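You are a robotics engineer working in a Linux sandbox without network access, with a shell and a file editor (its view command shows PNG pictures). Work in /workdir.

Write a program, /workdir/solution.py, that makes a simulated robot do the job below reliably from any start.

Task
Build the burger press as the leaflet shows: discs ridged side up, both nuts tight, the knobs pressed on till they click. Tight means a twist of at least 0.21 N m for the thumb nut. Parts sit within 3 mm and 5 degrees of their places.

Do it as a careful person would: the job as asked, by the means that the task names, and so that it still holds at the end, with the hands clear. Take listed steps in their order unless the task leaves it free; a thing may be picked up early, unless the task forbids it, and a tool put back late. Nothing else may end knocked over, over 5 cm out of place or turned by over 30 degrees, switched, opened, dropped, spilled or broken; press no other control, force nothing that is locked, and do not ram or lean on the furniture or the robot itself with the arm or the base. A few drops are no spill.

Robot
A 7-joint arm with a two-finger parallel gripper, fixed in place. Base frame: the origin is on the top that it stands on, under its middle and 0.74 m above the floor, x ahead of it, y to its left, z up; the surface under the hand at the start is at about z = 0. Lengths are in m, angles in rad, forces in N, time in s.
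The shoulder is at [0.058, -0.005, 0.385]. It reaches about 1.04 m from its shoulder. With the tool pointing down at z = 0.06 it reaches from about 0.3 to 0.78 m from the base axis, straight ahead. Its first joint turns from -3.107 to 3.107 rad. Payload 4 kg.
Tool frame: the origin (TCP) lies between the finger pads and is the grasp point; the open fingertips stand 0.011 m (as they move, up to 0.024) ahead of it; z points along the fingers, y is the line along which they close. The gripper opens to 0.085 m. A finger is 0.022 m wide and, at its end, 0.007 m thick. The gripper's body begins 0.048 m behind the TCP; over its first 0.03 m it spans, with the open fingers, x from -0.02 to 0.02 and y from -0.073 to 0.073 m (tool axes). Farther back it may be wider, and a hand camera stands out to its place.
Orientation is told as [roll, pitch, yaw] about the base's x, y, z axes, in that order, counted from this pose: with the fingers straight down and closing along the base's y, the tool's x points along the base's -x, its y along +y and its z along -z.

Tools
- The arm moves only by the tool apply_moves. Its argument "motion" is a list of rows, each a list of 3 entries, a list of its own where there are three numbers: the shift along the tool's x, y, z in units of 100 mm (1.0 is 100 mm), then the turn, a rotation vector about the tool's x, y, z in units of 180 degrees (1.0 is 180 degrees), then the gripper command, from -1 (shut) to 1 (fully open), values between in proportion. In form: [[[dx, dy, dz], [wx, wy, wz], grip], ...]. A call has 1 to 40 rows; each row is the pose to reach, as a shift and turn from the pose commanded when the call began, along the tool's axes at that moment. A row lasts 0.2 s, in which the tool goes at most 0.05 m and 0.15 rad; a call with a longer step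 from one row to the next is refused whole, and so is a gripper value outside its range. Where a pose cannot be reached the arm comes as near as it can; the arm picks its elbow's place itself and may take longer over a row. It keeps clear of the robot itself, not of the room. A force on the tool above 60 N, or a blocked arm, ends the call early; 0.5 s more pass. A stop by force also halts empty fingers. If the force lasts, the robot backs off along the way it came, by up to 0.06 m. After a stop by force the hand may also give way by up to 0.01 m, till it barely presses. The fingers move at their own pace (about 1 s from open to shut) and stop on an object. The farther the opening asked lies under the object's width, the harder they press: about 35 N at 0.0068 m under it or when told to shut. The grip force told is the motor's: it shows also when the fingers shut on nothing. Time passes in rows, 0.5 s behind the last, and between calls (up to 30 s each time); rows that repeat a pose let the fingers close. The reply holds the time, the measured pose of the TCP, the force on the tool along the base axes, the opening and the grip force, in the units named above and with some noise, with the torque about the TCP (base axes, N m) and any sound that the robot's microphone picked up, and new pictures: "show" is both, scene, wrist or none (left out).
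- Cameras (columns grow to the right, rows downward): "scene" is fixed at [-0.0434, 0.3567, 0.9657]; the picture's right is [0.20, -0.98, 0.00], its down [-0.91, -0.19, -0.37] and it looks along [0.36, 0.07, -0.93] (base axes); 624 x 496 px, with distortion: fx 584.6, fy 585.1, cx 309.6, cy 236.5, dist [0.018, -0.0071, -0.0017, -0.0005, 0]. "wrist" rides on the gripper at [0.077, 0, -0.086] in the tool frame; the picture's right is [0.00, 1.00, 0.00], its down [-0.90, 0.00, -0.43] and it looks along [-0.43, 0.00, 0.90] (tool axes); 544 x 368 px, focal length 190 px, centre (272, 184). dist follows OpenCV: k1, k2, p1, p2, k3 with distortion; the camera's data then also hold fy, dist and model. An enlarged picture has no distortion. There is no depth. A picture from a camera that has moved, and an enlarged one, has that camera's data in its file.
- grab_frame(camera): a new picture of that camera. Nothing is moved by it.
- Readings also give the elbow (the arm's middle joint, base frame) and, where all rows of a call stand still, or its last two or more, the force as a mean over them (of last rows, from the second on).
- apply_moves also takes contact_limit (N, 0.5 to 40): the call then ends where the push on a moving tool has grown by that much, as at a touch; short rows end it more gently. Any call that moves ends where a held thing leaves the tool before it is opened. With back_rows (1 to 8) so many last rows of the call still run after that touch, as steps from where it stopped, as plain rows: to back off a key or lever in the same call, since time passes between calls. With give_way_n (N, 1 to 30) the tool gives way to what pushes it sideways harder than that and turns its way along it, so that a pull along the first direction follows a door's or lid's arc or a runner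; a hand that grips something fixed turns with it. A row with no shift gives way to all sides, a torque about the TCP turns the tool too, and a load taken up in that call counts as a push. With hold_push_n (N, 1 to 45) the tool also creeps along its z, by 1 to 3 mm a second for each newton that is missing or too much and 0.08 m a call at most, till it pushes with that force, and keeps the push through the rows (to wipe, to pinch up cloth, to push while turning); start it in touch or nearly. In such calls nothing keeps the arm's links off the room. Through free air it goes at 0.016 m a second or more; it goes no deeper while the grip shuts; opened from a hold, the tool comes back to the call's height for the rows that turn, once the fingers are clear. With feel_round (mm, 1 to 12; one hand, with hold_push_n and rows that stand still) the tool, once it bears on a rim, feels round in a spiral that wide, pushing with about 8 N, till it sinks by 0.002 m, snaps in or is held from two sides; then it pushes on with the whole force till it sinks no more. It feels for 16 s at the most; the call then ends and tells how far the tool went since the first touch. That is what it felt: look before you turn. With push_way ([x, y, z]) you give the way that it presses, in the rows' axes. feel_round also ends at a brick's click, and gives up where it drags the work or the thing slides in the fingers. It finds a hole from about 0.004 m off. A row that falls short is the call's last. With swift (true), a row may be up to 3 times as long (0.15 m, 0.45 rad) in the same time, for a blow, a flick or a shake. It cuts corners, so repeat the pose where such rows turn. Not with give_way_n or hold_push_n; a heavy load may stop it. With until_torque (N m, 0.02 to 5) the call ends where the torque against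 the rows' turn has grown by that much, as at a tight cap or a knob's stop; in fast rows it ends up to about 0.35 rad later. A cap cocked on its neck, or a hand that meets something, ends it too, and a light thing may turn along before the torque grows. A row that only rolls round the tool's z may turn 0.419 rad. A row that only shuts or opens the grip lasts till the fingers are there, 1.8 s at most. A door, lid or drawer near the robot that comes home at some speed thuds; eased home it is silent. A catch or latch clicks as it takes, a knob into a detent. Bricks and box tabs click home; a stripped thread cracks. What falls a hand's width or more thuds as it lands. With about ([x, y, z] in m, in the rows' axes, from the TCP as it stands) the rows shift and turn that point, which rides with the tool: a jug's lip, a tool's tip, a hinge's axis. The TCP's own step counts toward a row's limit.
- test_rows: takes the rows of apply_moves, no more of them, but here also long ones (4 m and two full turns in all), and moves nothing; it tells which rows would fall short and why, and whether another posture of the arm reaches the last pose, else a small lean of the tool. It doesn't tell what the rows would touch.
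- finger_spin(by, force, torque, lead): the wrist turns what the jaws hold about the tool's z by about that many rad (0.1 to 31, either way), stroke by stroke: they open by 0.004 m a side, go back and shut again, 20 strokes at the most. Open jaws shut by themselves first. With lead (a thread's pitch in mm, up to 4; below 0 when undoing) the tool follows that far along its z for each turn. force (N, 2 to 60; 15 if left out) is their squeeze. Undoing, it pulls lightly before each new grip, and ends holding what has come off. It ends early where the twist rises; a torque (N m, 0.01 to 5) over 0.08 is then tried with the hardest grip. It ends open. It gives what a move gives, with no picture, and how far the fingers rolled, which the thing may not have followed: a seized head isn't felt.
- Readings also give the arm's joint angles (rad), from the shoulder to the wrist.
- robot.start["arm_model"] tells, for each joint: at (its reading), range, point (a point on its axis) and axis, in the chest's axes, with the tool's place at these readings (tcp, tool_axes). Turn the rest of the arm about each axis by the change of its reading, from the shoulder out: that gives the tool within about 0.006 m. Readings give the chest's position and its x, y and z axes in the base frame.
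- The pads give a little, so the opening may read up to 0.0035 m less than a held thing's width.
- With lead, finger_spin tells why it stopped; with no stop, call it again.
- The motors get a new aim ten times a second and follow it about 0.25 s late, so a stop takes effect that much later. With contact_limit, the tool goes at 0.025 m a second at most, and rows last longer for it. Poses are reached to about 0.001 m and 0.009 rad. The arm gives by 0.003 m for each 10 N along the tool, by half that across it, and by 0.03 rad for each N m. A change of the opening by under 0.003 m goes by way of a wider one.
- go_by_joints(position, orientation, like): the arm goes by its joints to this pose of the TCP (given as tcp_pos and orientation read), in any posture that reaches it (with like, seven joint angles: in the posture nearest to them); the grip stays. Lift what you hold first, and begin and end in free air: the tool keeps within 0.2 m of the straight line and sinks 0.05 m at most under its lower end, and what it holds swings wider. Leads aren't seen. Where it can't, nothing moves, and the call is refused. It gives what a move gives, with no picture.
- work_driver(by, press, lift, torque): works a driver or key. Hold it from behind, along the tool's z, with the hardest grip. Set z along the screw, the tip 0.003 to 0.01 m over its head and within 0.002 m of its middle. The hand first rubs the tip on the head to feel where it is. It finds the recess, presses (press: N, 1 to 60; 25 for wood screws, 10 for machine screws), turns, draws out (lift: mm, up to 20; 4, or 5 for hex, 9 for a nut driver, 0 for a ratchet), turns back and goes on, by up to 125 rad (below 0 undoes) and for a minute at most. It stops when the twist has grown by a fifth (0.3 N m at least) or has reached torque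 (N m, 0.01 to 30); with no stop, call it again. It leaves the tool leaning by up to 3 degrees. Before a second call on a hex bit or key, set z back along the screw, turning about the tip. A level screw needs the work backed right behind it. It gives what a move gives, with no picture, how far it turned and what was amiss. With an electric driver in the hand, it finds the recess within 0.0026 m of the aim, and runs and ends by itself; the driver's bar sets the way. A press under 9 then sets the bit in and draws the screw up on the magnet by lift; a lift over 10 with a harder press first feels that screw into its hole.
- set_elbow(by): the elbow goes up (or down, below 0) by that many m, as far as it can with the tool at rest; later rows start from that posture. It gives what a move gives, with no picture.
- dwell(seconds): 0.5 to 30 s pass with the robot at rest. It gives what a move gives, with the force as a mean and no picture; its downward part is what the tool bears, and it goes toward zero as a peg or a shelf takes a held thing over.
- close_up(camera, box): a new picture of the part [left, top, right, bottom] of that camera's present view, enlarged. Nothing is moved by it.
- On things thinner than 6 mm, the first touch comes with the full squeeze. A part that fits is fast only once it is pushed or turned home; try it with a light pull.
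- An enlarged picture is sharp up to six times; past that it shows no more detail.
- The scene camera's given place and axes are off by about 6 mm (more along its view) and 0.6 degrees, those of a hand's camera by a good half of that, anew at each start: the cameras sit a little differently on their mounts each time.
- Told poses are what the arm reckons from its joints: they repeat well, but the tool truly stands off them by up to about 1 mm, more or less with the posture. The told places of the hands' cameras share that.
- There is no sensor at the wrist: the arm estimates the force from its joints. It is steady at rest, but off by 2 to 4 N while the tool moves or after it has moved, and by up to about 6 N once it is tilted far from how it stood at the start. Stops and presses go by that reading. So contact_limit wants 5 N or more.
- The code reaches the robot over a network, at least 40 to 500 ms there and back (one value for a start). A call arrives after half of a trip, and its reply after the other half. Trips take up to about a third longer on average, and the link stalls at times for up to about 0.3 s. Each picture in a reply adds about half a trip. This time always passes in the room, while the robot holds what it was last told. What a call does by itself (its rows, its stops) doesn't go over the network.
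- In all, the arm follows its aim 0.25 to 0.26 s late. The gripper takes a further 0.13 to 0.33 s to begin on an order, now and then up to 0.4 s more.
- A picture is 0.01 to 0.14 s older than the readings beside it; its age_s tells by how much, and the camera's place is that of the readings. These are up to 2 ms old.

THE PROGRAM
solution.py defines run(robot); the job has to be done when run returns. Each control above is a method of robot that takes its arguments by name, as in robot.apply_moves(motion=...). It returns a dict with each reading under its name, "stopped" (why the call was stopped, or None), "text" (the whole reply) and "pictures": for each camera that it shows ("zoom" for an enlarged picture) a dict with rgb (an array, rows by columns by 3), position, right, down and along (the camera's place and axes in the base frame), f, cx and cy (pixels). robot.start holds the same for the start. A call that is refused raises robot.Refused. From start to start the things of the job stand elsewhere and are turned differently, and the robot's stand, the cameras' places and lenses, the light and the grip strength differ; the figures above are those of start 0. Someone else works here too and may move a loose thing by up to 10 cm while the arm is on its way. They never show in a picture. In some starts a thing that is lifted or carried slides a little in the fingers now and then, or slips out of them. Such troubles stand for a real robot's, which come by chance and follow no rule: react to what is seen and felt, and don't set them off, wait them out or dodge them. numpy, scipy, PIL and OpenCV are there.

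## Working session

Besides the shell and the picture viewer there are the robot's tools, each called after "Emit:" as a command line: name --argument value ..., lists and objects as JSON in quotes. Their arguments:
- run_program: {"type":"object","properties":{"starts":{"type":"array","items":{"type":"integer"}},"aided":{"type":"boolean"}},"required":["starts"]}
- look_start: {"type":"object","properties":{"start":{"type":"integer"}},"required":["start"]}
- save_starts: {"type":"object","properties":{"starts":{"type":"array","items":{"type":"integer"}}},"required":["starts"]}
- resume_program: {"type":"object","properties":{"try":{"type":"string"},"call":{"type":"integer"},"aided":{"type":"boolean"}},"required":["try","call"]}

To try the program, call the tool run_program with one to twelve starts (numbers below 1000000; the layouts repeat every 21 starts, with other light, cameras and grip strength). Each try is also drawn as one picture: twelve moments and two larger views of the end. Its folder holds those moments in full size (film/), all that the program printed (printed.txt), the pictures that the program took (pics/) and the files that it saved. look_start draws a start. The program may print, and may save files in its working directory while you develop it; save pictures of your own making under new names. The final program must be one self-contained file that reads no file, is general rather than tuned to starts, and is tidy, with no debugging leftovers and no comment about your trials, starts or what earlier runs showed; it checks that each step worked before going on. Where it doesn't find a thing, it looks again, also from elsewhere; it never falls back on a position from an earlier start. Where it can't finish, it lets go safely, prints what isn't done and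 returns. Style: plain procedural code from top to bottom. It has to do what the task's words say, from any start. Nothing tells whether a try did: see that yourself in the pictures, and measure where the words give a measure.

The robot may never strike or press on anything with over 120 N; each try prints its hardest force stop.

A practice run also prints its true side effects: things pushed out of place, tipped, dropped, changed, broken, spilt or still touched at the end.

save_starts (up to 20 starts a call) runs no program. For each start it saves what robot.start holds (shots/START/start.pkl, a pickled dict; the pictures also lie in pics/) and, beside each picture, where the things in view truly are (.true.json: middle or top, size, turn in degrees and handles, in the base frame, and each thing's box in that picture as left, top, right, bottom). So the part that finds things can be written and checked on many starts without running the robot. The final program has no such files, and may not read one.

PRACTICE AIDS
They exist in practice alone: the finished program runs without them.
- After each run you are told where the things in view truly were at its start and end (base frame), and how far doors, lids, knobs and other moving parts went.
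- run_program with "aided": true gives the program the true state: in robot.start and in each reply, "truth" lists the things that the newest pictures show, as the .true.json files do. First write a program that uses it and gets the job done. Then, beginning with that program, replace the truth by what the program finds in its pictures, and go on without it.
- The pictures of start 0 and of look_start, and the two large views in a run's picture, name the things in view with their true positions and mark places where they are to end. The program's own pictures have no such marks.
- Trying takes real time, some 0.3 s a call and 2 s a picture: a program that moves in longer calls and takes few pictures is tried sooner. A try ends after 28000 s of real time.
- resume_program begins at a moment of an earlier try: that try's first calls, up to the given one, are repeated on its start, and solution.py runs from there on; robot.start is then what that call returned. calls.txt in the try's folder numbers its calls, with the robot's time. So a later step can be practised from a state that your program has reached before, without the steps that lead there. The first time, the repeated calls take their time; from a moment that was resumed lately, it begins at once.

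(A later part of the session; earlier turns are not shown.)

```bash
cd /workdir && cat src/p[123]*.py x/dbg.py x/e5.py > solution.py && cat x/t_cal.py x/t_cal2.py; ls runs/010_start3 | head -30; du -sh runs; df -h . | tail -1
```

```text
import sys,pickle,time; sys.path.insert(0,'x'); sys.path.insert(0,'.')
exec(open('src/p1_shapes.py').read()+open('src/p2_fit.py').read())
from mont import mont
np.set_printoptions(precision=2,suppress=True,linewidth=200)
def draw(v,kind,pose,size=300,pad=1.3,ctr=None,half=None):
    e=model_edges(kind,local(pose,camera_of(v)[:3,3])); P=place(pose,e[:,:3]); u=project(v,P)
    c=(u.max(0)+u.min(0))/2 if ctr is None else project(v,ctr); h=half or max(np.ptp(u,axis=0).max()/2*pad,12); k=size/2/h
    M=np.array([[k,0,size/2-k*c[0]],[0,k,size/2-k*c[1]]])
    im=cv2.warpAffine(v['rgb'][:,:,::-1],M,(size,size),flags=cv2.INTER_CUBIC)
    for p in u[in_sight(v,P)]@M[:,:2].T+M[:,2]: cv2.circle(im,(int(p[0]*16),int(p[1]*16)),10,(255,0,255),-1,cv2.LINE_AA,4)
    return im
R0=np.diag([-1.,1,-1]); th=np.radians(25.5)
MOUNT=pose_of([.077,0,-.086],np.array([[0,1,0],[-np.cos(th),0,-np.sin(th)],[-np.sin(th),0,np.cos(th)]]).T)
if __name__=='__main__':
 ims=[]
 for s in (10,11):
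  t,log=pickle.load(open(f'runs/009_start{s}/log.pkl','rb'))
  state['camera_fix']=np.eye(4)
  B=pose_of(np.array(t['centre'])*[1,1,0],turn(EZ*np.radians(t['yaw'])))
  obs=[];V=[]
  for i,l in enumerate(log):
    v=make_view(l[-1]); V.append(v); v['alt']=pose_of(l[-2]['tcp_pos'],Rotation.from_euler('xyz',l[-2]['orientation']).as_matrix()@R0)@MOUNT
    v['alt'][:3,:3]=v['told'][:3,:3]; v['cam']=v['told']
    t0=time.time(); P=fit('base',B,[v],freedom(.004,.005),.01); sc=edge_scores('base',P,[v]); ss=[]
    for j,(k,x,z) in enumerate((('post',-.1,.102),('boss',-.042,.02),('boss',.042,.02),('post',.1,.102))):
        Q=P@pose_of([x,0,0])
        if not in_sight(v,place(Q,[0,0,z]),25): continue
        PROFILES['tip']=PROFILES['post'][-2:]; PROFILES['cap']=PROFILES['boss'][-2:]
        Q=fit(k,Q,[v],freedom([.0007,.0007,0],0),.002)
        k={'post':'tip','boss':'cap'}[k]
        Q=fit(k,Q,[v],freedom([.0003,.0003,0],0),.001); q=edge_scores(k,Q,[v])[0]; ss.append(q)
        if q>.55: obs.append((i,j,project(v,place(Q,[0,0,z]))))
    if i in(1,4,11): ims.append(draw(v,'base',P,400,ctr=place(P,[.1*np.sign(local(P,l[0])[0]),0,.06]),half=110))
  for src in ('cam','alt','mir'):
    for v in V:
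        v['told']=v[src] if src!='mir' else shifted(v['cam'],v['cam'][:3,3]-v['alt'][:3,3])
    def res(x):
        state['camera_fix']=pose_of(x[:3],turn(x[3:6])); X=x[6:].reshape(4,3)
        return np.concatenate([(project(V[i],X[j])-u)/V[i]['f']*local(camera_of(V[i]),X[j])[2]*1e3 for i,j,u in obs])
    o=least_squares(res,np.r_[np.zeros(6),place(B,[[-.1,0,.102],[-.042,0,.02],[.042,0,.02],[.1,0,.102]]).ravel()],loss='soft_l1',f_scale=.2,x_scale=1e-3)
    print(s,src,len(obs),'med mm',np.median(np.abs(o.fun)).round(3),np.percentile(np.abs(o.fun),90).round(3),o.x[:6]*1e3,local(B,o.x[6:].reshape(4,3)).ravel()*1e3)
 mont(ims,'v/a.jpg',3)
exec(open('x/t_cal.py').read().split("if __name__")[0])
PROFILES['post']=np.array([(5,16),(5,76),(4,77.5),(4,100),(3,102),(0,102)])*MM
def circ(v,P,x,r,z,rs):
    best=None
    for rr in rs:
        PROFILES['c']=np.array([(rr,z),(0,z)])
        Q=fit('c',P@pose_of([x,0,0]),[v],freedom([.001,.001,0],0),.003,8); q=edge_scores('c',Q,[v])[0]
        if best is None or q>best[0]: best=(q,rr,Q)
    return best
ims=[]
for s in (10,11):
  t,log=pickle.load(open(f'runs/009_start{s}/log.pkl','rb'))
  state['camera_fix']=np.eye(4)
  B=pose_of(np.array(t['centre'])*[1,1,0],turn(EZ*np.radians(t['yaw'])))
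  obs=[];V=[];rr={0:[],1:[]}
  for i,l in enumerate(log):
    v=make_view(l[-1]); V.append(v); v['alt']=pose_of(l[-2]['tcp_pos'],Rotation.from_euler('xyz',l[-2]['orientation']).as_matrix()@R0)@MOUNT
    v['alt'][:3,:3]=v['told'][:3,:3]; v['cam']=v['told']
    P=fit('base',B,[v],freedom(.004,.005),.01)
    for j,(x,z,rs) in enumerate(((-.1,.102,[2.6,2.8,3,3.2]),(-.042,.02,[6,6.25,6.5,6.75,7]),(.042,.02,[6,6.25,6.5,6.75,7]),(.1,.102,[2.6,2.8,3,3.2]))):
        if not in_sight(v,place(P,[x,0,z]),16): continue
        q,r,Q=circ(v,P,x,0,z,np.array(rs)*MM)
        if q>.6: obs.append((i,j,project(v,place(Q,[0,0,z])))); rr[j in(1,2)].append(r*1e3)
        if i in (1,5) and j in(1,2): ims.append(draw(v,'base',P,300,ctr=place(P,[x,0,z]),half=30))
    if i in(1,): ims.append(draw(v,'base',P,300,ctr=place(P,[.1*np.sign(local(P,l[0])[0]),0,.088]),half=45))
  print(np.mean(rr[0]),np.mean(rr[1]))
  for src in ('cam','alt'):
    for v in V: v['told']=v[src]
    def res(x):
        state['camera_fix']=pose_of(x[:3],turn(x[3:6])); X=place(B@pose_of(x[6:9],turn(EZ*x[9])),[[-.1-x[10],0,.102],[-.042-x[11],0,.02+x[12]],[.042+x[11],0,.02+x[12]],[.1+x[10],0,.102]])
        return np.concatenate([(project(V[i],X[j])-u)/V[i]['f']*local(camera_of(V[i]),X[j])[2]*1e3 for i,j,u in obs]+[[x[8]*500]])
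    o=least_squares(res,np.zeros(13),loss='soft_l1',f_scale=.2,x_scale=1e-3)
    print(s,src,len(obs),'med mm',np.median(np.abs(o.fun)).round(3),np.percentile(np.abs(o.fun),90).round(3),o.x*1e3)
mont(ims,'v/a.jpg',6)
calls.txt
film
film.png
log.pkl
log.txt
pics
printed.txt
solution.py
w000.pkl
w000.png
w001.pkl
w001.png
w002.pkl
w002.png
w003.pkl
w003.png
w004.pkl
w004.png
w005.pkl
w005.png
w006.pkl
w006.png
w007.pkl
w007.png
w008.pkl
w008.png
w009.pkl
w009.png
w010.pkl
w010.png
232M	runs
/dev/vda        252G  1.6G   80G   2% /
```

Emit:
run_program --starts '[0,1,2,4,5,6,7,9,10,11]' --aided true

```text
start 0: the program ran to its end; ended at 92 s after 113 calls; force stops 0; side effects: none; picture: runs/011_start0/film.png
truly, at the start (base frame, m): press base middle [0.252, 0.51, 0.051], turned -90.0 degrees; ridged disc middle [0.129, 0.633, 0.006], turned -141.0 degrees; mould ring middle [0.373, 0.524, 0.018], turned -67.0 degrees; press punch middle [0.381, 0.71, 0.058], turned 179.0 degrees; spacer sleeve middle [0.302, 0.093, 0.032], turned 139.0 degrees; ridged disc middle [0.138, 0.538, 0.006], turned -7.0 degrees; mould ring middle [0.397, 0.636, 0.018], turned -10.0 degrees; press punch middle [0.317, 0.818, 0.058], turned 97.0 degrees; spacer sleeve middle [0.366, 0.448, 0.024], turned 72.0 degrees; press bridge middle [0.387, 0.22, 0.024], turned -90.0 degrees; thumb nut middle [0.239, 0.343, 0.017], turned 70.0 degrees; punch knob middle [0.54, 0.252, 0.015], turned -142.0 degrees; thumb nut middle [0.342, 0.225, 0.017], turned -179.0 degrees; punch knob middle [0.25, 0.107, 0.023], turned -134.0 degrees; press parts board middle [0.297, 0.22, 0.009], turned -90.0 degrees
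truly, at the end (base frame, m): press base middle [0.252, 0.51, 0.051], turned -90.0 degrees; ridged disc middle [0.129, 0.633, 0.006], turned -141.0 degrees; mould ring middle [0.373, 0.524, 0.018], turned -67.0 degrees; press punch middle [0.385, 0.787, 0.058], turned 179.0 degrees; spacer sleeve middle [0.302, 0.093, 0.032], turned 139.0 degrees; ridged disc middle [0.138, 0.538, 0.006], turned -7.0 degrees; mould ring middle [0.397, 0.636, 0.018], turned -10.0 degrees; press punch middle [0.317, 0.818, 0.058], turned 97.0 degrees; spacer sleeve middle [0.366, 0.448, 0.024], turned 72.0 degrees; press bridge middle [0.387, 0.22, 0.024], turned -90.0 degrees; thumb nut middle [0.239, 0.343, 0.017], turned 70.0 degrees; punch knob middle [0.54, 0.252, 0.015], turned -142.0 degrees; thumb nut middle [0.342, 0.225, 0.017], turned -179.0 degrees; punch knob middle [0.25, 0.107, 0.023], turned -134.0 degrees; press parts board middle [0.297, 0.22, 0.009], turned -90.0 degrees

start 1: the program ran to its end; ended at 96 s after 120 calls; force stops 0; side effects: none; picture: runs/011_start1/film.png
truly, at the start (base frame, m): press base middle [0.449, -0.036, 0.051], turned -124.0 degrees; ridged disc middle [0.441, 0.136, 0.006], turned 15.0 degrees; mould ring middle [0.286, 0.015, 0.023], turned 175.0 degrees; press punch middle [0.24, 0.302, 0.054], turned 43.0 degrees; spacer sleeve middle [0.496, -0.347, 0.024], turned -99.0 degrees; ridged disc middle [0.222, -0.068, 0.006], turned 3.0 degrees; mould ring middle [0.303, 0.124, 0.026], turned -45.0 degrees; press punch middle [0.301, 0.244, 0.058], turned -163.0 degrees; spacer sleeve middle [0.337, -0.151, 0.024], turned -176.0 degrees; press bridge middle [0.701, -0.132, 0.021], turned -131.0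 degrees; thumb nut middle [0.701, -0.313, 0.017], turned 38.0 degrees; punch knob middle [0.646, -0.385, 0.023], turned 92.0 degrees; thumb nut middle [0.748, -0.335, 0.017], turned -163.0 degrees; punch knob middle [0.419, -0.248, 0.015], turned 24.0 degrees; press leaflet middle [0.634, 0.167, 0.133], turned -45.0 degrees; pump stand middle [0.422, 0.387, 0.05], turned -45.0 degrees
truly, at the end (base frame, m): press base middle [0.449, -0.036, 0.051], turned -124.0 degrees; ridged disc middle [0.441, 0.136, 0.006], turned 15.0 degrees; mould ring middle [0.286, 0.015, 0.023], turned 175.0 degrees; press punch middle [0.24, 0.302, 0.054], turned 43.0 degrees; spacer sleeve middle [0.496, -0.347, 0.024], turned -99.0 degrees; ridged disc middle [0.222, -0.068, 0.006], turned 3.0 degrees; mould ring middle [0.303, 0.124, 0.026], turned -45.0 degrees; press punch middle [0.301, 0.244, 0.058], turned -163.0 degrees; spacer sleeve middle [0.337, -0.151, 0.024], turned -176.0 degrees; press bridge middle [0.701, -0.132, 0.021], turned -131.0 degrees; thumb nut middle [0.701, -0.313, 0.017], turned 38.0 degrees; punch knob middle [0.646, -0.385, 0.023], turned 92.0 degrees; thumb nut middle [0.748, -0.335, 0.017], turned -163.0 degrees; punch knob middle [0.419, -0.248, 0.015], turned 24.0 degrees; mould board middle [0.27, 0.157, 0.004], turned -45.0 degrees; pump stand middle [0.422, 0.387, 0.05], turned -45.0 degrees

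start 2: the program ran to its end; ended at 119 s after 120 calls; force stops 0; side effects: none; picture: runs/011_start2/film.png
truly, at the start (base frame, m): press base middle [0.39, -0.033, 0.051], turned -50.0 degrees; ridged disc middle [0.468, 0.084, 0.006], turned 126.0 degrees; mould ring middle [0.272, 0.15, 0.026], turned 156.0 degrees; press punch middle [0.238, 0.302, 0.058], turned -65.0 degrees; spacer sleeve middle [0.723, -0.012, 0.024], turned 102.0 degrees; ridged disc middle [0.241, -0.051, 0.006], turned -40.0 degrees; mould ring middle [0.326, -0.163, 0.018], turned 133.0 degrees; press punch middle [0.331, 0.223, 0.058], turned -45.0 degrees; spacer sleeve middle [0.585, -0.138, 0.032], turned -144.0 degrees; press bridge middle [0.724, -0.119, 0.014], turned -130.0 degrees; thumb nut middle [0.566, -0.015, 0.009], turned -148.0 degrees; punch knob middle [0.735, -0.047, 0.015], turned 43.0 degrees; thumb nut middle [0.753, -0.281, 0.014], turned -134.0 degrees; punch knob middle [0.505, -0.421, 0.015], turned -94.0 degrees; press leaflet middle [0.585, 0.203, 0.133], turned -45.0 degrees; pump stand middle [0.387, 0.422, 0.05], turned -45.0 degrees
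truly, at the end (base frame, m): press base middle [0.39, -0.033, 0.051], turned -50.0 degrees; ridged disc middle [0.468, 0.084, 0.006], turned 126.0 degrees; mould ring middle [0.272, 0.15, 0.026], turned 156.0 degrees; press punch middle [0.238, 0.302, 0.058], turned -65.0 degrees; spacer sleeve middle [0.723, -0.012, 0.024], turned 102.0 degrees; ridged disc middle [0.241, -0.051, 0.006], turned -40.0 degrees; mould ring middle [0.326, -0.163, 0.018], turned 133.0 degrees; press punch middle [0.331, 0.223, 0.058], turned -45.0 degrees; spacer sleeve middle [0.585, -0.138, 0.032], turned -144.0 degrees; press bridge middle [0.724, -0.119, 0.014], turned -130.0 degrees; thumb nut middle [0.566, -0.015, 0.009], turned -148.0 degrees; punch knob middle [0.735, -0.047, 0.015], turned 43.0 degrees; thumb nut middle [0.753, -0.281, 0.014], turned -134.0 degrees; punch knob middle [0.505, -0.421, 0.015], turned -94.0 degrees; mould board middle [0.235, 0.192, 0.004], turned -45.0 degrees; pump stand middle [0.387, 0.422, 0.05], turned -45.0 degrees

start 4: the program ran to its end; ended at 123 s after 124 calls; force stops 0; side effects: none; picture: runs/011_start4/film.png
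truly, at the start (base frame, m): press base middle [0.34, 0.252, 0.051], turned 0.0 degrees; ridged disc middle [0.257, 0.143, 0.006], turned -125.0 degrees; mould ring middle [0.232, 0.366, 0.018], turned 7.0 degrees; press punch middle [0.316, 0.38, 0.05], turned -1.0 degrees; spacer sleeve middle [0.495, 0.324, 0.032], turned -38.0 degrees; ridged disc middle [0.125, 0.287, 0.014], turned -25.0 degrees; mould ring middle [0.137, 0.405, 0.026], turned 128.0 degrees; press punch middle [0.045, 0.321, 0.058], turned -95.0 degrees; spacer sleeve middle [0.452, 0.138, 0.024], turned -91.0 degrees; press bridge middle [0.673, 0.345, 0.02], turned 173.0 degrees; thumb nut middle [0.79, 0.14, 0.009], turned 3.0 degrees; punch knob middle [0.651, 0.172, 0.023], turned 81.0 degrees; thumb nut middle [0.589, 0.518, 0.009], turned 130.0 degrees; punch knob middle [0.39, 0.415, 0.015], turned -1.0 degrees; press leaflet middle [0.32, 0.557, 0.133], turned 0.0 degrees; mould board middle [0.08, 0.302, 0.004], turned 0.0 degrees
truly, at the end (base frame, m): press base middle [0.34, 0.252, 0.051], turned 0.0 degrees; ridged disc middle [0.257, 0.143, 0.006], turned -125.0 degrees; mould ring middle [0.232, 0.366, 0.018], turned 7.0 degrees; press punch middle [0.316, 0.38, 0.05], turned -1.0 degrees; spacer sleeve middle [0.495, 0.324, 0.032], turned -38.0 degrees; ridged disc middle [0.125, 0.287, 0.014], turned -25.0 degrees; mould ring middle [0.137, 0.405, 0.026], turned 128.0 degrees; press punch middle [0.045, 0.321, 0.058], turned -95.0 degrees; spacer sleeve middle [0.452, 0.138, 0.024], turned -91.0 degrees; press bridge middle [0.673, 0.345, 0.02], turned 173.0 degrees; thumb nut middle [0.79, 0.14, 0.009], turned 3.0 degrees; punch knob middle [0.651, 0.172, 0.023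], turned 81.0 degrees; thumb nut middle [0.589, 0.518, 0.009], turned 130.0 degrees; punch knob middle [0.39, 0.415, 0.015], turned -1.0 degrees; orange t-shirt middle [-0.288, 0.414, 0.007], its own corners (two of the hem, then the upper outer ends) [[-0.52, 0.581, 0.007], [-0.52, 0.248, 0.008], [-0.174, 0.162, 0.008], [-0.174, 0.666, 0.008]], the middle of its top edge [-0.086, 0.414, 0.005], 100% lying open; blue t-shirt middle [-0.289, 0.414, 0.002], its own corners (two of the hem, then the upper outer ends) [[-0.52, 0.581, 0.002], [-0.52, 0.248, 0.002], [-0.174, 0.162, 0.002], [-0.174, 0.667, 0.002]], the middle of its top edge [-0.086, 0.414, 0.002], 100% lying open

start 5: the program ran to its end; ended at 98 s after 120 calls; force stops 0; side effects: none; picture: runs/011_start5/film.png
truly, at the start (base frame, m): press base middle [0.386, 0.274, 0.051], turned 88.0 degrees; ridged disc middle [0.284, 0.384, 0.006], turned -90.0 degrees; mould ring middle [0.163, 0.406, 0.026], turned -109.0 degrees; press punch middle [0.045, 0.414, 0.058], turned 178.0 degrees; spacer sleeve middle [0.56, 0.278, 0.032], turned 13.0 degrees; ridged disc middle [0.041, 0.292, 0.014], turned 111.0 degrees; mould ring middle [0.243, 0.198, 0.018], turned 102.0 degrees; press punch middle [0.241, 0.294, 0.05], turned 82.0 degrees; spacer sleeve middle [0.369, 0.43, 0.024], turned 17.0 degrees; press bridge middle [0.613, 0.263, 0.014], turned 86.0 degrees; thumb nut middle [0.77, 0.149, 0.014], turned 31.0 degrees; punch knob middle [0.477, 0.286, 0.015], turned -34.0 degrees; thumb nut middle [0.399, 0.079, 0.009], turned 27.0 degrees; punch knob middle [0.478, 0.399, 0.015], turned 151.0 degrees; press leaflet middle [0.327, 0.561, 0.133], turned 0.0 degrees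; mould board middle [0.091, 0.298, 0.004], turned 0.0 degrees
truly, at the end (base frame, m): press base middle [0.386, 0.274, 0.051], turned 88.0 degrees; ridged disc middle [0.284, 0.384, 0.006], turned -90.0 degrees; mould ring middle [0.163, 0.406, 0.026], turned -109.0 degrees; press punch middle [0.045, 0.414, 0.058], turned 178.0 degrees; spacer sleeve middle [0.56, 0.278, 0.032], turned 13.0 degrees; ridged disc middle [0.041, 0.292, 0.014], turned 111.0 degrees; mould ring middle [0.243, 0.198, 0.018], turned 102.0 degrees; press punch middle [0.241, 0.294, 0.05], turned 82.0 degrees; spacer sleeve middle [0.369, 0.43, 0.024], turned 17.0 degrees; press bridge middle [0.613, 0.263, 0.014], turned 86.0 degrees; thumb nut middle [0.77, 0.149, 0.014], turned 31.0 degrees; punch knob middle [0.477, 0.286, 0.015], turned -34.0 degrees; thumb nut middle [0.399, 0.079, 0.009], turned 27.0 degrees; punch knob middle [0.478, 0.399, 0.015], turned 151.0 degrees; mould board middle [0.091, 0.298, 0.004], turned 0.0 degrees; pump stand middle [0.025, 0.572, 0.05], turned 0.0 degrees

start 6: the program ran to its end; ended at 87 s after 113 calls; force stops 0; side effects: none; picture: runs/011_start6/film.png
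truly, at the start (base frame, m): press base middle [0.326, 0.129, 0.051], turned 90.0 degrees; ridged disc middle [0.212, 0.142, 0.006], turned -68.0 degrees; mould ring middle [-0.014, 0.295, 0.026], turned 141.0 degrees; press punch middle [0.005, 0.404, 0.058], turned -167.0 degrees; spacer sleeve middle [0.543, 0.255, 0.032], turned -177.0 degrees; ridged disc middle [0.438, 0.064, 0.006], turned 178.0 degrees; mould ring middle [0.096, 0.295, 0.026], turned 145.0 degrees; press punch middle [0.22, 0.377, 0.05], turned 139.0 degrees; spacer sleeve middle [0.494, 0.048, 0.024], turned 176.0 degrees; press bridge middle [0.543, 0.401, 0.022], turned -178.0 degrees; thumb nut middle [0.715, 0.039, 0.009], turned 98.0 degrees; punch knob middle [0.626, 0.302, 0.023], turned 39.0 degrees; thumb nut middle [0.731, 0.404, 0.017], turned 139.0 degrees; punch knob middle [0.82, 0.238, 0.015], turned -116.0 degrees; press parts board middle [0.63, 0.297, 0.009], turned 0.0 degrees; press leaflet middle [0.35, 0.554, 0.133], turned 2.0 degrees
truly, at the end (base frame, m): press base middle [0.326, 0.129, 0.051], turned 90.0 degrees; ridged disc middle [0.212, 0.142, 0.006], turned -68.0 degrees; mould ring middle [-0.014, 0.295, 0.026], turned 141.0 degrees; press punch middle [0.005, 0.404, 0.058], turned -167.0 degrees; spacer sleeve middle [0.543, 0.255, 0.032], turned -177.0 degrees; ridged disc middle [0.438, 0.064, 0.006], turned 178.0 degrees; mould ring middle [0.096, 0.295, 0.026], turned 145.0 degrees; press punch middle [0.22, 0.377, 0.05], turned 139.0 degrees; spacer sleeve middle [0.494, 0.048, 0.024], turned 176.0 degrees; press bridge middle [0.543, 0.401, 0.022], turned -178.0 degrees; thumb nut middle [0.715, 0.039, 0.009], turned 98.0 degrees; punch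 knob middle [0.626, 0.302, 0.023], turned 39.0 degrees; thumb nut middle [0.731, 0.404, 0.017], turned 139.0 degrees; punch knob middle [0.82, 0.238, 0.015], turned -116.0 degrees; press parts board middle [0.63, 0.297, 0.009], turned 0.0 degrees

start 7: the program ran to its end; ended at 85 s after 120 calls; force stops 0; side effects: none; picture: runs/011_start7/film.png
truly, at the start (base frame, m): press base middle [0.4, -0.039, 0.051], turned -48.0 degrees; ridged disc middle [0.401, 0.153, 0.006], turned 135.0 degrees; mould ring middle [0.193, -0.007, 0.018], turned 27.0 degrees; press punch middle [0.221, 0.285, 0.058], turned 149.0 degrees; spacer sleeve middle [0.699, -0.221, 0.032], turned 174.0 degrees; ridged disc middle [0.284, -0.111, 0.006], turned -120.0 degrees; mould ring middle [0.452, 0.064, 0.018], turned 54.0 degrees; press punch middle [0.331, 0.223, 0.058], turned -45.0 degrees; spacer sleeve middle [0.505, -0.011, 0.024], turned -102.0 degrees; press bridge middle [0.765, -0.183, 0.022], turned 133.0 degrees; thumb nut middle [0.509, -0.156, 0.017], turned -171.0 degrees; punch knob middle [0.635, -0.201, 0.023], turned 30.0 degrees; thumb nut middle [0.767, -0.349, 0.009], turned -163.0 degrees; punch knob middle [0.496, -0.43, 0.015], turned 154.0 degrees; press parts board middle [0.62, -0.2, 0.009], turned -45.0 degrees; press leaflet middle [0.593, 0.194, 0.133], turned -46.0 degrees
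truly, at the end (base frame, m): press base middle [0.4, -0.039, 0.051], turned -48.0 degrees; ridged disc middle [0.401, 0.153, 0.006], turned 135.0 degrees; mould ring middle [0.193, -0.007, 0.018], turned 27.0 degrees; press punch middle [0.221, 0.285, 0.058], turned 149.0 degrees; spacer sleeve middle [0.699, -0.221, 0.032], turned 174.0 degrees; ridged disc middle [0.284, -0.111, 0.006], turned -120.0 degrees; mould ring middle [0.452, 0.064, 0.018], turned 54.0 degrees; press punch middle [0.331, 0.223, 0.058], turned -45.0 degrees; press bridge middle [0.765, -0.183, 0.022], turned 133.0 degrees; punch knob middle [0.635, -0.201, 0.023], turned 30.0 degrees; thumb nut middle [0.767, -0.349, 0.009], turned -163.0 degrees; punch knob middle [0.496, -0.43, 0.015], turned 154.0 degrees; press parts board middle [0.62, -0.2, 0.009], turned -45.0 degrees

start 9: the program ran to its end; ended at 91 s after 120 calls; force stops 0; side effects: none; picture: runs/011_start9/film.png
truly, at the start (base frame, m): press base middle [0.379, -0.035, 0.051], turned -49.0 degrees; ridged disc middle [0.411, 0.147, 0.006], turned -134.0 degrees; mould ring middle [0.19, 0.217, 0.026], turned 127.0 degrees; press punch middle [0.215, 0.349, 0.054], turned -40.0 degrees; spacer sleeve middle [0.483, -0.169, 0.032], turned -168.0 degrees; ridged disc middle [0.255, -0.156, 0.006], turned -18.0 degrees; mould ring middle [0.266, 0.165, 0.026], turned -45.0 degrees; spacer sleeve middle [0.592, -0.136, 0.032], turned -44.0 degrees; press bridge middle [0.609, -0.088, 0.022], turned -44.0 degrees; thumb nut middle [0.771, -0.038, 0.009], turned -127.0 degrees; punch knob middle [0.548, -0.352, 0.017], turned -39.0 degrees; thumb nut middle [0.514, -0.437, 0.009], turned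 75.0 degrees; punch knob middle [0.585, -0.24, 0.023], turned 54.0 degrees; press parts board middle [0.62, -0.2, 0.009], turned -45.0 degrees
truly, at the end (base frame, m): press base middle [0.379, -0.035, 0.051], turned -49.0 degrees; ridged disc middle [0.411, 0.147, 0.006], turned -134.0 degrees; mould ring middle [0.19, 0.217, 0.026], turned 127.0 degrees; press punch middle [0.215, 0.349, 0.054], turned -40.0 degrees; ridged disc middle [0.255, -0.156, 0.006], turned -18.0 degrees; mould ring middle [0.266, 0.165, 0.026], turned -45.0 degrees; spacer sleeve middle [0.592, -0.136, 0.032], turned -44.0 degrees; press bridge middle [0.609, -0.088, 0.022], turned -44.0 degrees; thumb nut middle [0.778, -0.044, 0.009], turned -122.0 degrees; punch knob middle [0.548, -0.352, 0.017], turned -39.0 degrees; thumb nut middle [0.514, -0.437, 0.009], turned 75.0 degrees; punch knob middle [0.585, -0.24, 0.023], turned 54.0 degrees; press parts board middle [0.62, -0.2, 0.009], turned -45.0 degrees

start 10: the program ran to its end; ended at 108 s after 120 calls; force stops 0; side effects: none; picture: runs/011_start10/film.png
truly, at the start (base frame, m): press base middle [0.304, 0.162, 0.051], turned 138.0 degrees; ridged disc middle [0.556, 0.138, 0.006], turned -37.0 degrees; mould ring middle [0.653, 0.166, 0.026], turned 11.0 degrees; press punch middle [0.805, 0.253, 0.058], turned 79.0 degrees; spacer sleeve middle [0.418, 0.231, 0.024], turned -92.0 degrees; ridged disc middle [0.74, 0.325, 0.014], turned -180.0 degrees; mould ring middle [0.511, 0.224, 0.018], turned -147.0 degrees; press punch middle [0.544, -0.005, 0.05], turned -169.0 degrees; spacer sleeve middle [0.216, 0.024, 0.01], turned -155.0 degrees; press bridge middle [0.157, -0.251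, 0.017], turned 8.0 degrees; thumb nut middle [0.446, 0.18, 0.009], turned -102.0 degrees; punch knob middle [0.294, -0.15, 0.023], turned 29.0 degrees; thumb nut middle [0.474, 0.023, 0.009], turned -124.0 degrees; punch knob middle [0.457, -0.24, 0.015], turned -169.0 degrees; mould board middle [0.689, 0.259, 0.004], turned -137.0 degrees
truly, at the end (base frame, m): press base middle [0.304, 0.162, 0.051], turned 138.0 degrees; ridged disc middle [0.556, 0.138, 0.006], turned -37.0 degrees; mould ring middle [0.653, 0.166, 0.026], turned 11.0 degrees; press punch middle [0.805, 0.253, 0.058], turned 79.0 degrees; spacer sleeve middle [0.418, 0.231, 0.024], turned -92.0 degrees; ridged disc middle [0.74, 0.325, 0.014], turned -180.0 degrees; mould ring middle [0.511, 0.224, 0.018], turned -147.0 degrees; press punch middle [0.544, -0.005, 0.05], turned -169.0 degrees; spacer sleeve middle [0.216, 0.024, 0.01], turned -155.0 degrees; press bridge middle [0.157, -0.251, 0.017], turned 8.0 degrees; thumb nut middle [0.446, 0.18, 0.009], turned -102.0 degrees; punch knob middle [0.294, -0.15, 0.023], turned 29.0 degrees; thumb nut middle [0.474, 0.023, 0.009], turned -124.0 degrees; punch knob middle [0.457, -0.24, 0.015], turned -169.0 degrees; press parts board middle [0.254, -0.156, 0.009], turned -144.0 degrees

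start 11: the program ran to its end; ended at 83 s after 120 calls; force stops 0; side effects: none; picture: runs/011_start11/film.png
truly, at the start (base frame, m): press base middle [0.381, 0.035, 0.051], turned -136.0 degrees; ridged disc middle [0.586, 0.286, 0.014], turned -135.0 degrees; mould ring middle [0.649, 0.222, 0.026], turned -135.0 degrees; press punch middle [0.751, 0.188, 0.058], turned 138.0 degrees; spacer sleeve middle [0.159, -0.314, 0.032], turned 43.0 degrees; ridged disc middle [0.416, 0.236, 0.006], turned -120.0 degrees; mould ring middle [0.527, 0.169, 0.026], turned -154.0 degrees; press punch middle [0.594, 0.1, 0.058], turned -169.0 degrees; spacer sleeve middle [0.299, -0.1, 0.032], turned 70.0 degrees; press bridge middle [0.474, -0.03, 0.006], turned -124.0 degrees; thumb nut middle [0.129, -0.279, 0.017], turned 151.0 degrees; punch knob middle [0.156, -0.1, 0.023], turned -84.0 degrees; thumb nut middle [0.236, -0.258, 0.017], turned 169.0 degrees; punch knob middle [0.377, -0.307, 0.015], turned -70.0 degrees; press leaflet middle [0.627, -0.173, 0.133], turned -134.0 degrees; press parts board middle [0.223, -0.195, 0.009], turned -135.0 degrees
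truly, at the end (base frame, m): press base middle [0.381, 0.035, 0.051], turned -136.0 degrees; ridged disc middle [0.586, 0.286, 0.014], turned -135.0 degrees; mould ring middle [0.649, 0.222, 0.026], turned -135.0 degrees; press punch middle [0.751, 0.188, 0.058], turned 138.0 degrees; spacer sleeve middle [0.159, -0.314, 0.032], turned 43.0 degrees; ridged disc middle [0.416, 0.236, 0.006], turned -120.0 degrees; mould ring middle [0.527, 0.169, 0.026], turned -154.0 degrees; press punch middle [0.594, 0.1, 0.058], turned -169.0 degrees; spacer sleeve middle [0.299, -0.1, 0.032], turned 70.0 degrees; press bridge middle [0.474, -0.03, 0.006], turned -124.0 degrees; thumb nut middle [0.129, -0.279, 0.017], turned 151.0 degrees; punch knob middle [0.156, -0.1, 0.023], turned -84.0 degrees; thumb nut middle [0.236, -0.258, 0.017], turned 169.0 degrees; punch knob middle [0.377, -0.307, 0.015], turned -70.0 degrees; press parts board middle [0.223, -0.195, 0.009], turned -135.0 degrees; press leaflet middle [0.627, -0.173, 0.133], turned -134.0 degrees
```

Emit:
run_program --starts '[12,13,14,15,16,17,18,19,20]' --aided true

```text
start 12: the program ran to its end; ended at 95 s after 124 calls; force stops 0; side effects: none; picture: runs/012_start12/film.png
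truly, at the start (base frame, m): press base middle [0.365, -0.096, 0.051], turned 170.0 degrees; ridged disc middle [0.174, 0.123, 0.014], turned -43.0 degrees; mould ring middle [0.214, 0.199, 0.026], turned -73.0 degrees; press punch middle [0.299, 0.277, 0.058], turned 34.0 degrees; spacer sleeve middle [0.578, -0.437, 0.024], turned 170.0 degrees; ridged disc middle [0.553, -0.028, 0.006], turned 146.0 degrees; mould ring middle [0.406, 0.1, 0.018], turned 161.0 degrees; press punch middle [0.29, 0.141, 0.058], turned -157.0 degrees; spacer sleeve middle [0.451, -0.235, 0.024], turned 159.0 degrees; press bridge middle [0.719, -0.172, 0.024], turned -45.0 degrees; thumb nut middle [0.506, -0.247, 0.017], turned -29.0 degrees; punch knob middle [0.783, -0.033, 0.015], turned 135.0 degrees; thumb nut middle [0.608, -0.15, 0.017], turned 5.0 degrees; punch knob middle [0.714, -0.459, 0.015], turned 34.0 degrees; press parts board middle [0.655, -0.235, 0.009], turned -45.0 degrees; press leaflet middle [0.62, 0.167, 0.133], turned -45.0 degrees
truly, at the end (base frame, m): press base middle [0.365, -0.096, 0.051], turned 170.0 degrees; mould ring middle [0.214, 0.199, 0.026], turned -73.0 degrees; press punch middle [0.299, 0.277, 0.058], turned 34.0 degrees; spacer sleeve middle [0.578, -0.437, 0.024], turned 170.0 degrees; mould ring middle [0.406, 0.1, 0.018], turned 161.0 degrees; press punch middle [0.29, 0.141, 0.058], turned -157.0 degrees; spacer sleeve middle [0.451, -0.235, 0.024], turned 159.0 degrees; press bridge middle [0.719, -0.172, 0.024], turned -45.0 degrees; thumb nut middle [0.506, -0.247, 0.017], turned -29.0 degrees; punch knob middle [0.794, -0.05, 0.015], turned -173.0 degrees; thumb nut middle [0.608, -0.15, 0.017], turned 5.0 degrees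; punch knob middle [0.714, -0.459, 0.015], turned 34.0 degrees; press parts board middle [0.655, -0.235, 0.009], turned -45.0 degrees

start 13: the program ran to its end; ended at 88 s after 120 calls; force stops 0; side effects: none; picture: runs/012_start13/film.png
truly, at the start (base frame, m): press base middle [0.391, 0.027, 0.051], turned -132.0 degrees; ridged disc middle [0.53, -0.036, 0.006], turned -14.0 degrees; mould ring middle [0.657, 0.21, 0.026], turned -141.0 degrees; press punch middle [0.73, 0.156, 0.058], turned 112.0 degrees; spacer sleeve middle [0.284, 0.073, 0.024], turned -157.0 degrees; ridged disc middle [0.52, 0.221, 0.014], turned -135.0 degrees; mould ring middle [0.584, 0.157, 0.026], turned -135.0 degrees; press punch middle [0.646, 0.083, 0.058], turned -1.0 degrees; spacer sleeve middle [0.408, -0.136, 0.024], turned 82.0 degrees; press bridge middle [0.225, -0.327, 0.022], turned 27.0 degrees; thumb nut middle [0.148, -0.072, 0.012], turned 89.0 degrees; punch knob middle [0.219, -0.033, 0.023], turned -115.0 degrees; thumb nut middle [0.077, -0.297, 0.009], turned 172.0 degrees; punch knob middle [0.165, -0.173, 0.023], turned -159.0 degrees; mould board middle [0.617, 0.19, 0.004], turned -135.0 degrees
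truly, at the end (base frame, m): press base middle [0.391, 0.027, 0.051], turned -132.0 degrees; ridged disc middle [0.53, -0.036, 0.006], turned -14.0 degrees; mould ring middle [0.657, 0.21, 0.026], turned -141.0 degrees; press punch middle [0.73, 0.156, 0.058], turned 112.0 degrees; spacer sleeve middle [0.284, 0.073, 0.024], turned -157.0 degrees; ridged disc middle [0.52, 0.221, 0.014], turned -135.0 degrees; mould ring middle [0.584, 0.157, 0.026], turned -135.0 degrees; press punch middle [0.646, 0.083, 0.058], turned -1.0 degrees; spacer sleeve middle [0.408, -0.136, 0.024], turned 82.0 degrees; press bridge middle [0.225, -0.327, 0.022], turned 27.0 degrees; thumb nut middle [0.148, -0.072, 0.012], turned 89.0 degrees; punch knob middle [0.219, -0.033, 0.023], turned -115.0 degrees; thumb nut middle [0.077, -0.297, 0.009], turned 172.0 degrees; punch knob middle [0.165, -0.173, 0.023], turned -159.0 degrees; mould board middle [0.617, 0.19, 0.004], turned -135.0 degrees

start 14: the program ran to its end; ended at 118 s after 120 calls; force stops 0; side effects: none; picture: runs/012_start14/film.png
truly, at the start (base frame, m): press base middle [0.365, 0.27, 0.051], turned -90.0 degrees; ridged disc middle [0.017, 0.426, 0.011], turned -90.0 degrees; mould ring middle [0.24, 0.183, 0.023], turned 33.0 degrees; press punch middle [0.103, 0.403, 0.058], turned 75.0 degrees; spacer sleeve middle [0.425, 0.092, 0.024], turned -104.0 degrees; ridged disc middle [0.269, 0.422, 0.006], turned 83.0 degrees; mould ring middle [0.221, 0.294, 0.026], turned -103.0 degrees; press punch middle [0.176, 0.392, 0.058], turned 0.0 degrees; spacer sleeve middle [0.773, 0.315, 0.032], turned -136.0 degrees; press bridge middle [0.628, 0.389, 0.023], turned 177.0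 degrees; thumb nut middle [0.849, 0.204, 0.009], turned -102.0 degrees; punch knob middle [0.707, 0.282, 0.023], turned 20.0 degrees; thumb nut middle [0.542, 0.172, 0.013], turned 162.0 degrees; punch knob middle [0.659, 0.076, 0.015], turned -79.0 degrees; press leaflet middle [0.383, 0.566, 0.133], turned 1.0 degrees; pump stand middle [0.075, 0.572, 0.05], turned 0.0 degrees
truly, at the end (base frame, m): press base middle [0.365, 0.27, 0.051], turned -90.0 degrees; ridged disc middle [0.017, 0.426, 0.011], turned -90.0 degrees; mould ring middle [0.24, 0.183, 0.023], turned 33.0 degrees; press punch middle [0.103, 0.403, 0.058], turned 75.0 degrees; spacer sleeve middle [0.425, 0.092, 0.024], turned -104.0 degrees; ridged disc middle [0.269, 0.422, 0.006], turned 83.0 degrees; mould ring middle [0.221, 0.294, 0.026], turned -103.0 degrees; press punch middle [0.176, 0.392, 0.058], turned 0.0 degrees; spacer sleeve middle [0.773, 0.315, 0.032], turned -136.0 degrees; press bridge middle [0.628, 0.389, 0.023], turned 177.0 degrees; thumb nut middle [0.849, 0.204, 0.009], turned -102.0 degrees; punch knob middle [0.707, 0.282, 0.023], turned 20.0 degrees; thumb nut middle [0.542, 0.172, 0.013], turned 162.0 degrees; punch knob middle [0.659, 0.076, 0.015], turned -79.0 degrees; orange t-shirt middle [-0.238, 0.414, 0.007], its own corners (two of the hem, then the upper outer ends) [[-0.47, 0.581, 0.007], [-0.47, 0.248, 0.008], [-0.124, 0.162, 0.008], [-0.124, 0.666, 0.008]], the middle of its top edge [-0.036, 0.414, 0.005], 100% lying open; blue t-shirt middle [-0.239, 0.414, 0.002], its own corners (two of the hem, then the upper outer ends) [[-0.47, 0.581, 0.002], [-0.47, 0.248, 0.002], [-0.124, 0.161, 0.002], [-0.124, 0.667, 0.002]], the middle of its top edge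 [-0.036, 0.414, 0.002], 100% lying open

start 15: the program ran to its end; ended at 73 s after 120 calls; force stops 0; side effects: none; picture: runs/012_start15/film.png
truly, at the start (base frame, m): press base middle [0.385, 0.262, 0.051], turned -7.0 degrees; ridged disc middle [0.34, 0.128, 0.006], turned 10.0 degrees; mould ring middle [0.084, 0.302, 0.026], turned 0.0 degrees; press punch middle [0.317, 0.396, 0.05], turned -123.0 degrees; spacer sleeve middle [0.86, 0.404, 0.024], turned -129.0 degrees; ridged disc middle [0.421, 0.1, 0.006], turned 87.0 degrees; mould ring middle [0.444, 0.39, 0.018], turned -30.0 degrees; press punch middle [0.242, 0.393, 0.055], turned 109.0 degrees; spacer sleeve middle [0.778, 0.072, 0.024], turned 12.0 degrees; press bridge middle [0.608, 0.228, 0.014], turned -93.0 degrees; thumb nut middle [0.82, 0.148, 0.014], turned -149.0 degrees; punch knob middle [0.766, 0.361, 0.023], turned 44.0 degrees; thumb nut middle [0.572, 0.424, 0.017], turned 39.0 degrees; punch knob middle [0.684, 0.081, 0.015], turned 58.0 degrees; press leaflet middle [0.37, 0.557, 0.133], turned 0.0 degrees; mould board middle [0.13, 0.302, 0.004], turned 0.0 degrees
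truly, at the end (base frame, m): press base middle [0.385, 0.262, 0.051], turned -7.0 degrees; ridged disc middle [0.34, 0.128, 0.006], turned 10.0 degrees; mould ring middle [0.084, 0.302, 0.026], turned 0.0 degrees; press punch middle [0.317, 0.396, 0.05], turned -123.0 degrees; spacer sleeve middle [0.86, 0.404, 0.024], turned -129.0 degrees; ridged disc middle [0.421, 0.1, 0.006], turned 87.0 degrees; mould ring middle [0.444, 0.39, 0.018], turned -30.0 degrees; press punch middle [0.242, 0.393, 0.055], turned 109.0 degrees; spacer sleeve middle [0.778, 0.072, 0.024], turned 12.0 degrees; press bridge middle [0.608, 0.228, 0.014], turned -93.0 degrees; thumb nut middle [0.82, 0.148, 0.014], turned -149.0 degrees; punch knob middle [0.766, 0.361, 0.023], turned 44.0 degrees; thumb nut middle [0.572, 0.424, 0.017], turned 39.0 degrees; punch knob middle [0.684, 0.081, 0.015], turned 58.0 degrees; mould board middle [0.13, 0.302, 0.004], turned 0.0 degrees; pump stand middle [0.075, 0.572, 0.05], turned 0.0 degrees

start 16: the program ran to its end; ended at 105 s after 106 calls; force stops 0; side effects: none; picture: runs/012_start16/film.png
truly, at the start (base frame, m): press base middle [0.394, 0.036, 0.051], turned -143.0 degrees; ridged disc middle [0.497, -0.038, 0.006], turned -131.0 degrees; mould ring middle [0.569, 0.027, 0.018], turned 129.0 degrees; press punch middle [0.72, 0.187, 0.058], turned -35.0 degrees; spacer sleeve middle [0.134, -0.18, 0.032], turned -147.0 degrees; ridged disc middle [0.436, -0.091, 0.006], turned -104.0 degrees; mould ring middle [0.355, 0.188, 0.018], turned 47.0 degrees; press punch middle [0.607, 0.198, 0.058], turned 103.0 degrees; spacer sleeve middle [0.347, -0.097, 0.01], turned 115.0 degrees; press bridge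 middle [0.258, -0.355, 0.014], turned -135.0 degrees; thumb nut middle [0.216, -0.192, 0.017], turned 173.0 degrees; punch knob middle [0.231, 0.077, 0.015], turned -120.0 degrees; thumb nut middle [0.329, 0.123, 0.009], turned 53.0 degrees; punch knob middle [0.235, -0.093, 0.023], turned -85.0 degrees; press leaflet middle [0.627, -0.16, 0.133], turned -135.0 degrees; mould board middle [0.623, 0.203, 0.004], turned -139.0 degrees
truly, at the end (base frame, m): press base middle [0.394, 0.036, 0.051], turned -143.0 degrees; ridged disc middle [0.497, -0.038, 0.006], turned -131.0 degrees; mould ring middle [0.569, 0.027, 0.018], turned 129.0 degrees; press punch middle [0.72, 0.187, 0.058], turned -35.0 degrees; spacer sleeve middle [0.134, -0.18, 0.032], turned -147.0 degrees; ridged disc middle [0.436, -0.091, 0.006], turned -104.0 degrees; mould ring middle [0.355, 0.188, 0.018], turned 47.0 degrees; press punch middle [0.607, 0.198, 0.058], turned 103.0 degrees; spacer sleeve middle [0.347, -0.097, 0.01], turned 115.0 degrees; press bridge middle [0.258, -0.355, 0.014], turned -135.0 degrees; thumb nut middle [0.216, -0.192, 0.017], turned 173.0 degrees; punch knob middle [0.231, 0.077, 0.015], turned -120.0 degrees; thumb nut middle [0.329, 0.123, 0.009], turned 53.0 degrees; punch knob middle [0.235, -0.093, 0.023], turned -85.0 degrees; press parts board middle [0.224, -0.196, 0.009], turned -135.0 degrees

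start 17: the program ran to its end; ended at 105 s after 113 calls; force stops 0; side effects: none; picture: runs/012_start17/film.png
truly, at the start (base frame, m): press base middle [0.403, 0.17, 0.051], turned 98.0 degrees; ridged disc middle [0.029, 0.291, 0.013], turned -139.0 degrees; mould ring middle [0.156, 0.325, 0.026], turned -133.0 degrees; press punch middle [0.04, 0.402, 0.058], turned 160.0 degrees; spacer sleeve middle [0.504, 0.23, 0.01], turned 85.0 degrees; ridged disc middle [0.249, 0.295, 0.01], turned 172.0 degrees; mould ring middle [0.271, 0.383, 0.018], turned 108.0 degrees; press punch middle [0.363, 0.384, 0.05], turned -51.0 degrees; spacer sleeve middle [0.714, 0.185, 0.032], turned 10.0 degrees; press bridge middle [0.71, 0.361, 0.014], turned 89.0 degrees; thumb nut middle [0.644, 0.446, 0.009], turned 48.0 degrees; punch knob middle [0.677, 0.123, 0.015], turned 173.0 degrees; thumb nut middle [0.55, 0.162, 0.013], turned 2.0 degrees; punch knob middle [0.789, 0.316, 0.023], turned 126.0 degrees; press leaflet middle [0.389, 0.562, 0.133], turned 0.0 degrees; mould board middle [0.13, 0.302, 0.004], turned 0.0 degrees
truly, at the end (base frame, m): press base middle [0.403, 0.17, 0.051], turned 98.0 degrees; press punch middle [0.04, 0.402, 0.058], turned 160.0 degrees; spacer sleeve middle [0.504, 0.23, 0.01], turned 85.0 degrees; ridged disc middle [0.249, 0.295, 0.01], turned 172.0 degrees; mould ring middle [0.271, 0.383, 0.018], turned 108.0 degrees; press punch middle [0.363, 0.384, 0.05], turned -51.0 degrees; spacer sleeve middle [0.714, 0.185, 0.032], turned 10.0 degrees; press bridge middle [0.71, 0.361, 0.014], turned 89.0 degrees; thumb nut middle [0.644, 0.446, 0.009], turned 48.0 degrees; punch knob middle [0.677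, 0.123, 0.015], turned 173.0 degrees; thumb nut middle [0.55, 0.162, 0.013], turned 2.0 degrees; punch knob middle [0.789, 0.316, 0.023], turned 126.0 degrees; press parts board middle [0.68, 0.297, 0.009], turned 0.0 degrees

start 18: the program ran to its end; ended at 119 s after 134 calls; force stops 0; side effects: none; picture: runs/012_start18/film.png
truly, at the start (base frame, m): press base middle [0.316, 0.076, 0.051], turned -53.0 degrees; ridged disc middle [0.586, 0.286, 0.014], turned -135.0 degrees; mould ring middle [0.672, 0.261, 0.026], turned 145.0 degrees; press punch middle [0.725, 0.15, 0.058], turned -82.0 degrees; spacer sleeve middle [0.088, -0.232, 0.032], turned -139.0 degrees; ridged disc middle [0.615, 0.105, 0.014], turned -22.0 degrees; mould ring middle [0.347, 0.3, 0.018], turned -57.0 degrees; press punch middle [0.541, 0.029, 0.05], turned -85.0 degrees; spacer sleeve middle [0.408, -0.069, 0.024], turned 135.0 degrees; press bridge middle [0.28, -0.317, 0.021], turned 24.0 degrees; thumb nut middle [0.181, -0.099, 0.017], turned -85.0 degrees; thumb nut middle [0.394, -0.135, 0.009], turned 35.0 degrees; punch knob middle [0.139, -0.277, 0.023], turned 77.0 degrees
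truly, at the end (base frame, m): press base middle [0.316, 0.076, 0.051], turned -53.0 degrees; ridged disc middle [0.586, 0.286, 0.014], turned -135.0 degrees; mould ring middle [0.672, 0.261, 0.026], turned 145.0 degrees; press punch middle [0.725, 0.15, 0.058], turned -82.0 degrees; spacer sleeve middle [0.088, -0.232, 0.032], turned -139.0 degrees; ridged disc middle [0.615, 0.105, 0.014], turned -22.0 degrees; mould ring middle [0.347, 0.3, 0.018], turned -57.0 degrees; press punch middle [0.541, 0.029, 0.05], turned -85.0 degrees; spacer sleeve middle [0.408, -0.069, 0.024], turned 135.0 degrees; press bridge middle [0.28, -0.317, 0.021], turned 24.0 degrees; thumb nut middle [0.181, -0.099, 0.017], turned -85.0 degrees; punch knob middle [0.139, -0.277, 0.023], turned 77.0 degrees; mould board middle [0.617, 0.189, 0.004], turned -135.0 degrees; press parts board middle [0.224, -0.196, 0.009], turned -135.0 degrees

start 19: the program ran to its end; ended at 81 s after 135 calls; force stops 0; side effects: none; picture: runs/012_start19/film.png
truly, at the start (base frame, m): press base middle [0.384, 0.175, 0.051], turned -44.0 degrees; ridged disc middle [0.656, 0.356, 0.014], turned -135.0 degrees; mould ring middle [0.6, 0.125, 0.018], turned -22.0 degrees; press punch middle [0.762, 0.351, 0.054], turned 73.0 degrees; spacer sleeve middle [0.553, 0.063, 0.024], turned -104.0 degrees; ridged disc middle [0.591, 0.291, 0.014], turned -135.0 degrees; mould ring middle [0.703, 0.233, 0.026], turned 55.0 degrees; press punch middle [0.847, 0.272, 0.054], turned 38.0 degrees; spacer sleeve middle [0.127, -0.204, 0.024], turned 70.0 degrees; press bridge middle [0.358, -0.189, 0.024], turned -135.0 degrees; thumb nut middle [0.515, -0.27, 0.009], turned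 -126.0 degrees; punch knob middle [0.511, -0.029, 0.015], turned -158.0 degrees; thumb nut middle [0.461, -0.075, 0.009], turned -32.0 degrees; punch knob middle [0.435, -0.302, 0.015], turned 13.0 degrees
truly, at the end (base frame, m): press base middle [0.384, 0.175, 0.051], turned -44.0 degrees; ridged disc middle [0.656, 0.356, 0.014], turned -135.0 degrees; mould ring middle [0.6, 0.125, 0.018], turned -22.0 degrees; press punch middle [0.762, 0.351, 0.054], turned 73.0 degrees; spacer sleeve middle [0.553, 0.063, 0.024], turned -104.0 degrees; ridged disc middle [0.591, 0.291, 0.014], turned -135.0 degrees; mould ring middle [0.703, 0.233, 0.026], turned 55.0 degrees; press punch middle [0.847, 0.272, 0.054], turned 38.0 degrees; spacer sleeve middle [0.127, -0.204, 0.024], turned 70.0 degrees; press bridge middle [0.358, -0.189, 0.024], turned -135.0 degrees; thumb nut middle [0.515, -0.27, 0.009], turned -126.0 degrees; punch knob middle [0.511, -0.029, 0.015], turned -158.0 degrees; thumb nut middle [0.461, -0.075, 0.009], turned -32.0 degrees; punch knob middle [0.435, -0.302, 0.015], turned 13.0 degrees; mould board middle [0.687, 0.26, 0.004], turned -135.0 degrees; pump stand middle [0.917, 0.108, 0.05], turned -135.0 degrees

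start 20: the program ran to its end; ended at 98 s after 120 calls; force stops 0; side effects: none; picture: runs/012_start20/film.png
truly, at the start (base frame, m): press base middle [0.378, -0.031, 0.051], turned -45.0 degrees; ridged disc middle [0.412, 0.094, 0.006], turned 110.0 degrees; spacer sleeve middle [0.446, -0.357, 0.024], turned -167.0 degrees; ridged disc middle [0.245, 0.077, 0.014], turned -34.0 degrees; mould ring middle [0.335, 0.202, 0.026], turned 161.0 degrees; press punch middle [0.218, -0.031, 0.05], turned -128.0 degrees; spacer sleeve middle [0.504, -0.001, 0.024], turned -168.0 degrees; press bridge middle [0.772, -0.256, 0.017], turned -32.0 degrees; thumb nut middle [0.682, -0.362, 0.009], turned 39.0 degrees; punch knob middle [0.561, -0.234, 0.023], turned -26.0 degrees; thumb nut middle [0.609, -0.144, 0.017], turned 100.0 degrees; punch knob middle [0.715, -0.319, 0.015], turned -148.0 degrees; press parts board middle [0.62, -0.2, 0.009], turned -45.0 degrees
truly, at the end (base frame, m): press base middle [0.378, -0.031, 0.051], turned -45.0 degrees; ridged disc middle [0.412, 0.094, 0.006], turned 110.0 degrees; mould ring middle [0.19, 0.228, 0.026], turned -57.0 degrees; press punch middle [0.25, 0.341, 0.058], turned -154.0 degrees; spacer sleeve middle [0.446, -0.357, 0.024], turned -167.0 degrees; mould ring middle [0.335, 0.202, 0.026], turned 161.0 degrees; press punch middle [0.218, -0.031, 0.05], turned -128.0 degrees; spacer sleeve middle [0.504, -0.001, 0.024], turned -168.0 degrees; press bridge middle [0.772, -0.256, 0.017], turned -32.0 degrees; thumb nut middle [0.682, -0.362, 0.009], turned 39.0 degrees; punch knob middle [0.561, -0.234, 0.023], turned -26.0 degrees; thumb nut middle [0.609, -0.144, 0.017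], turned 100.0 degrees; punch knob middle [0.715, -0.319, 0.015], turned -148.0 degrees; press parts board middle [0.62, -0.2, 0.009], turned -45.0 degrees
```

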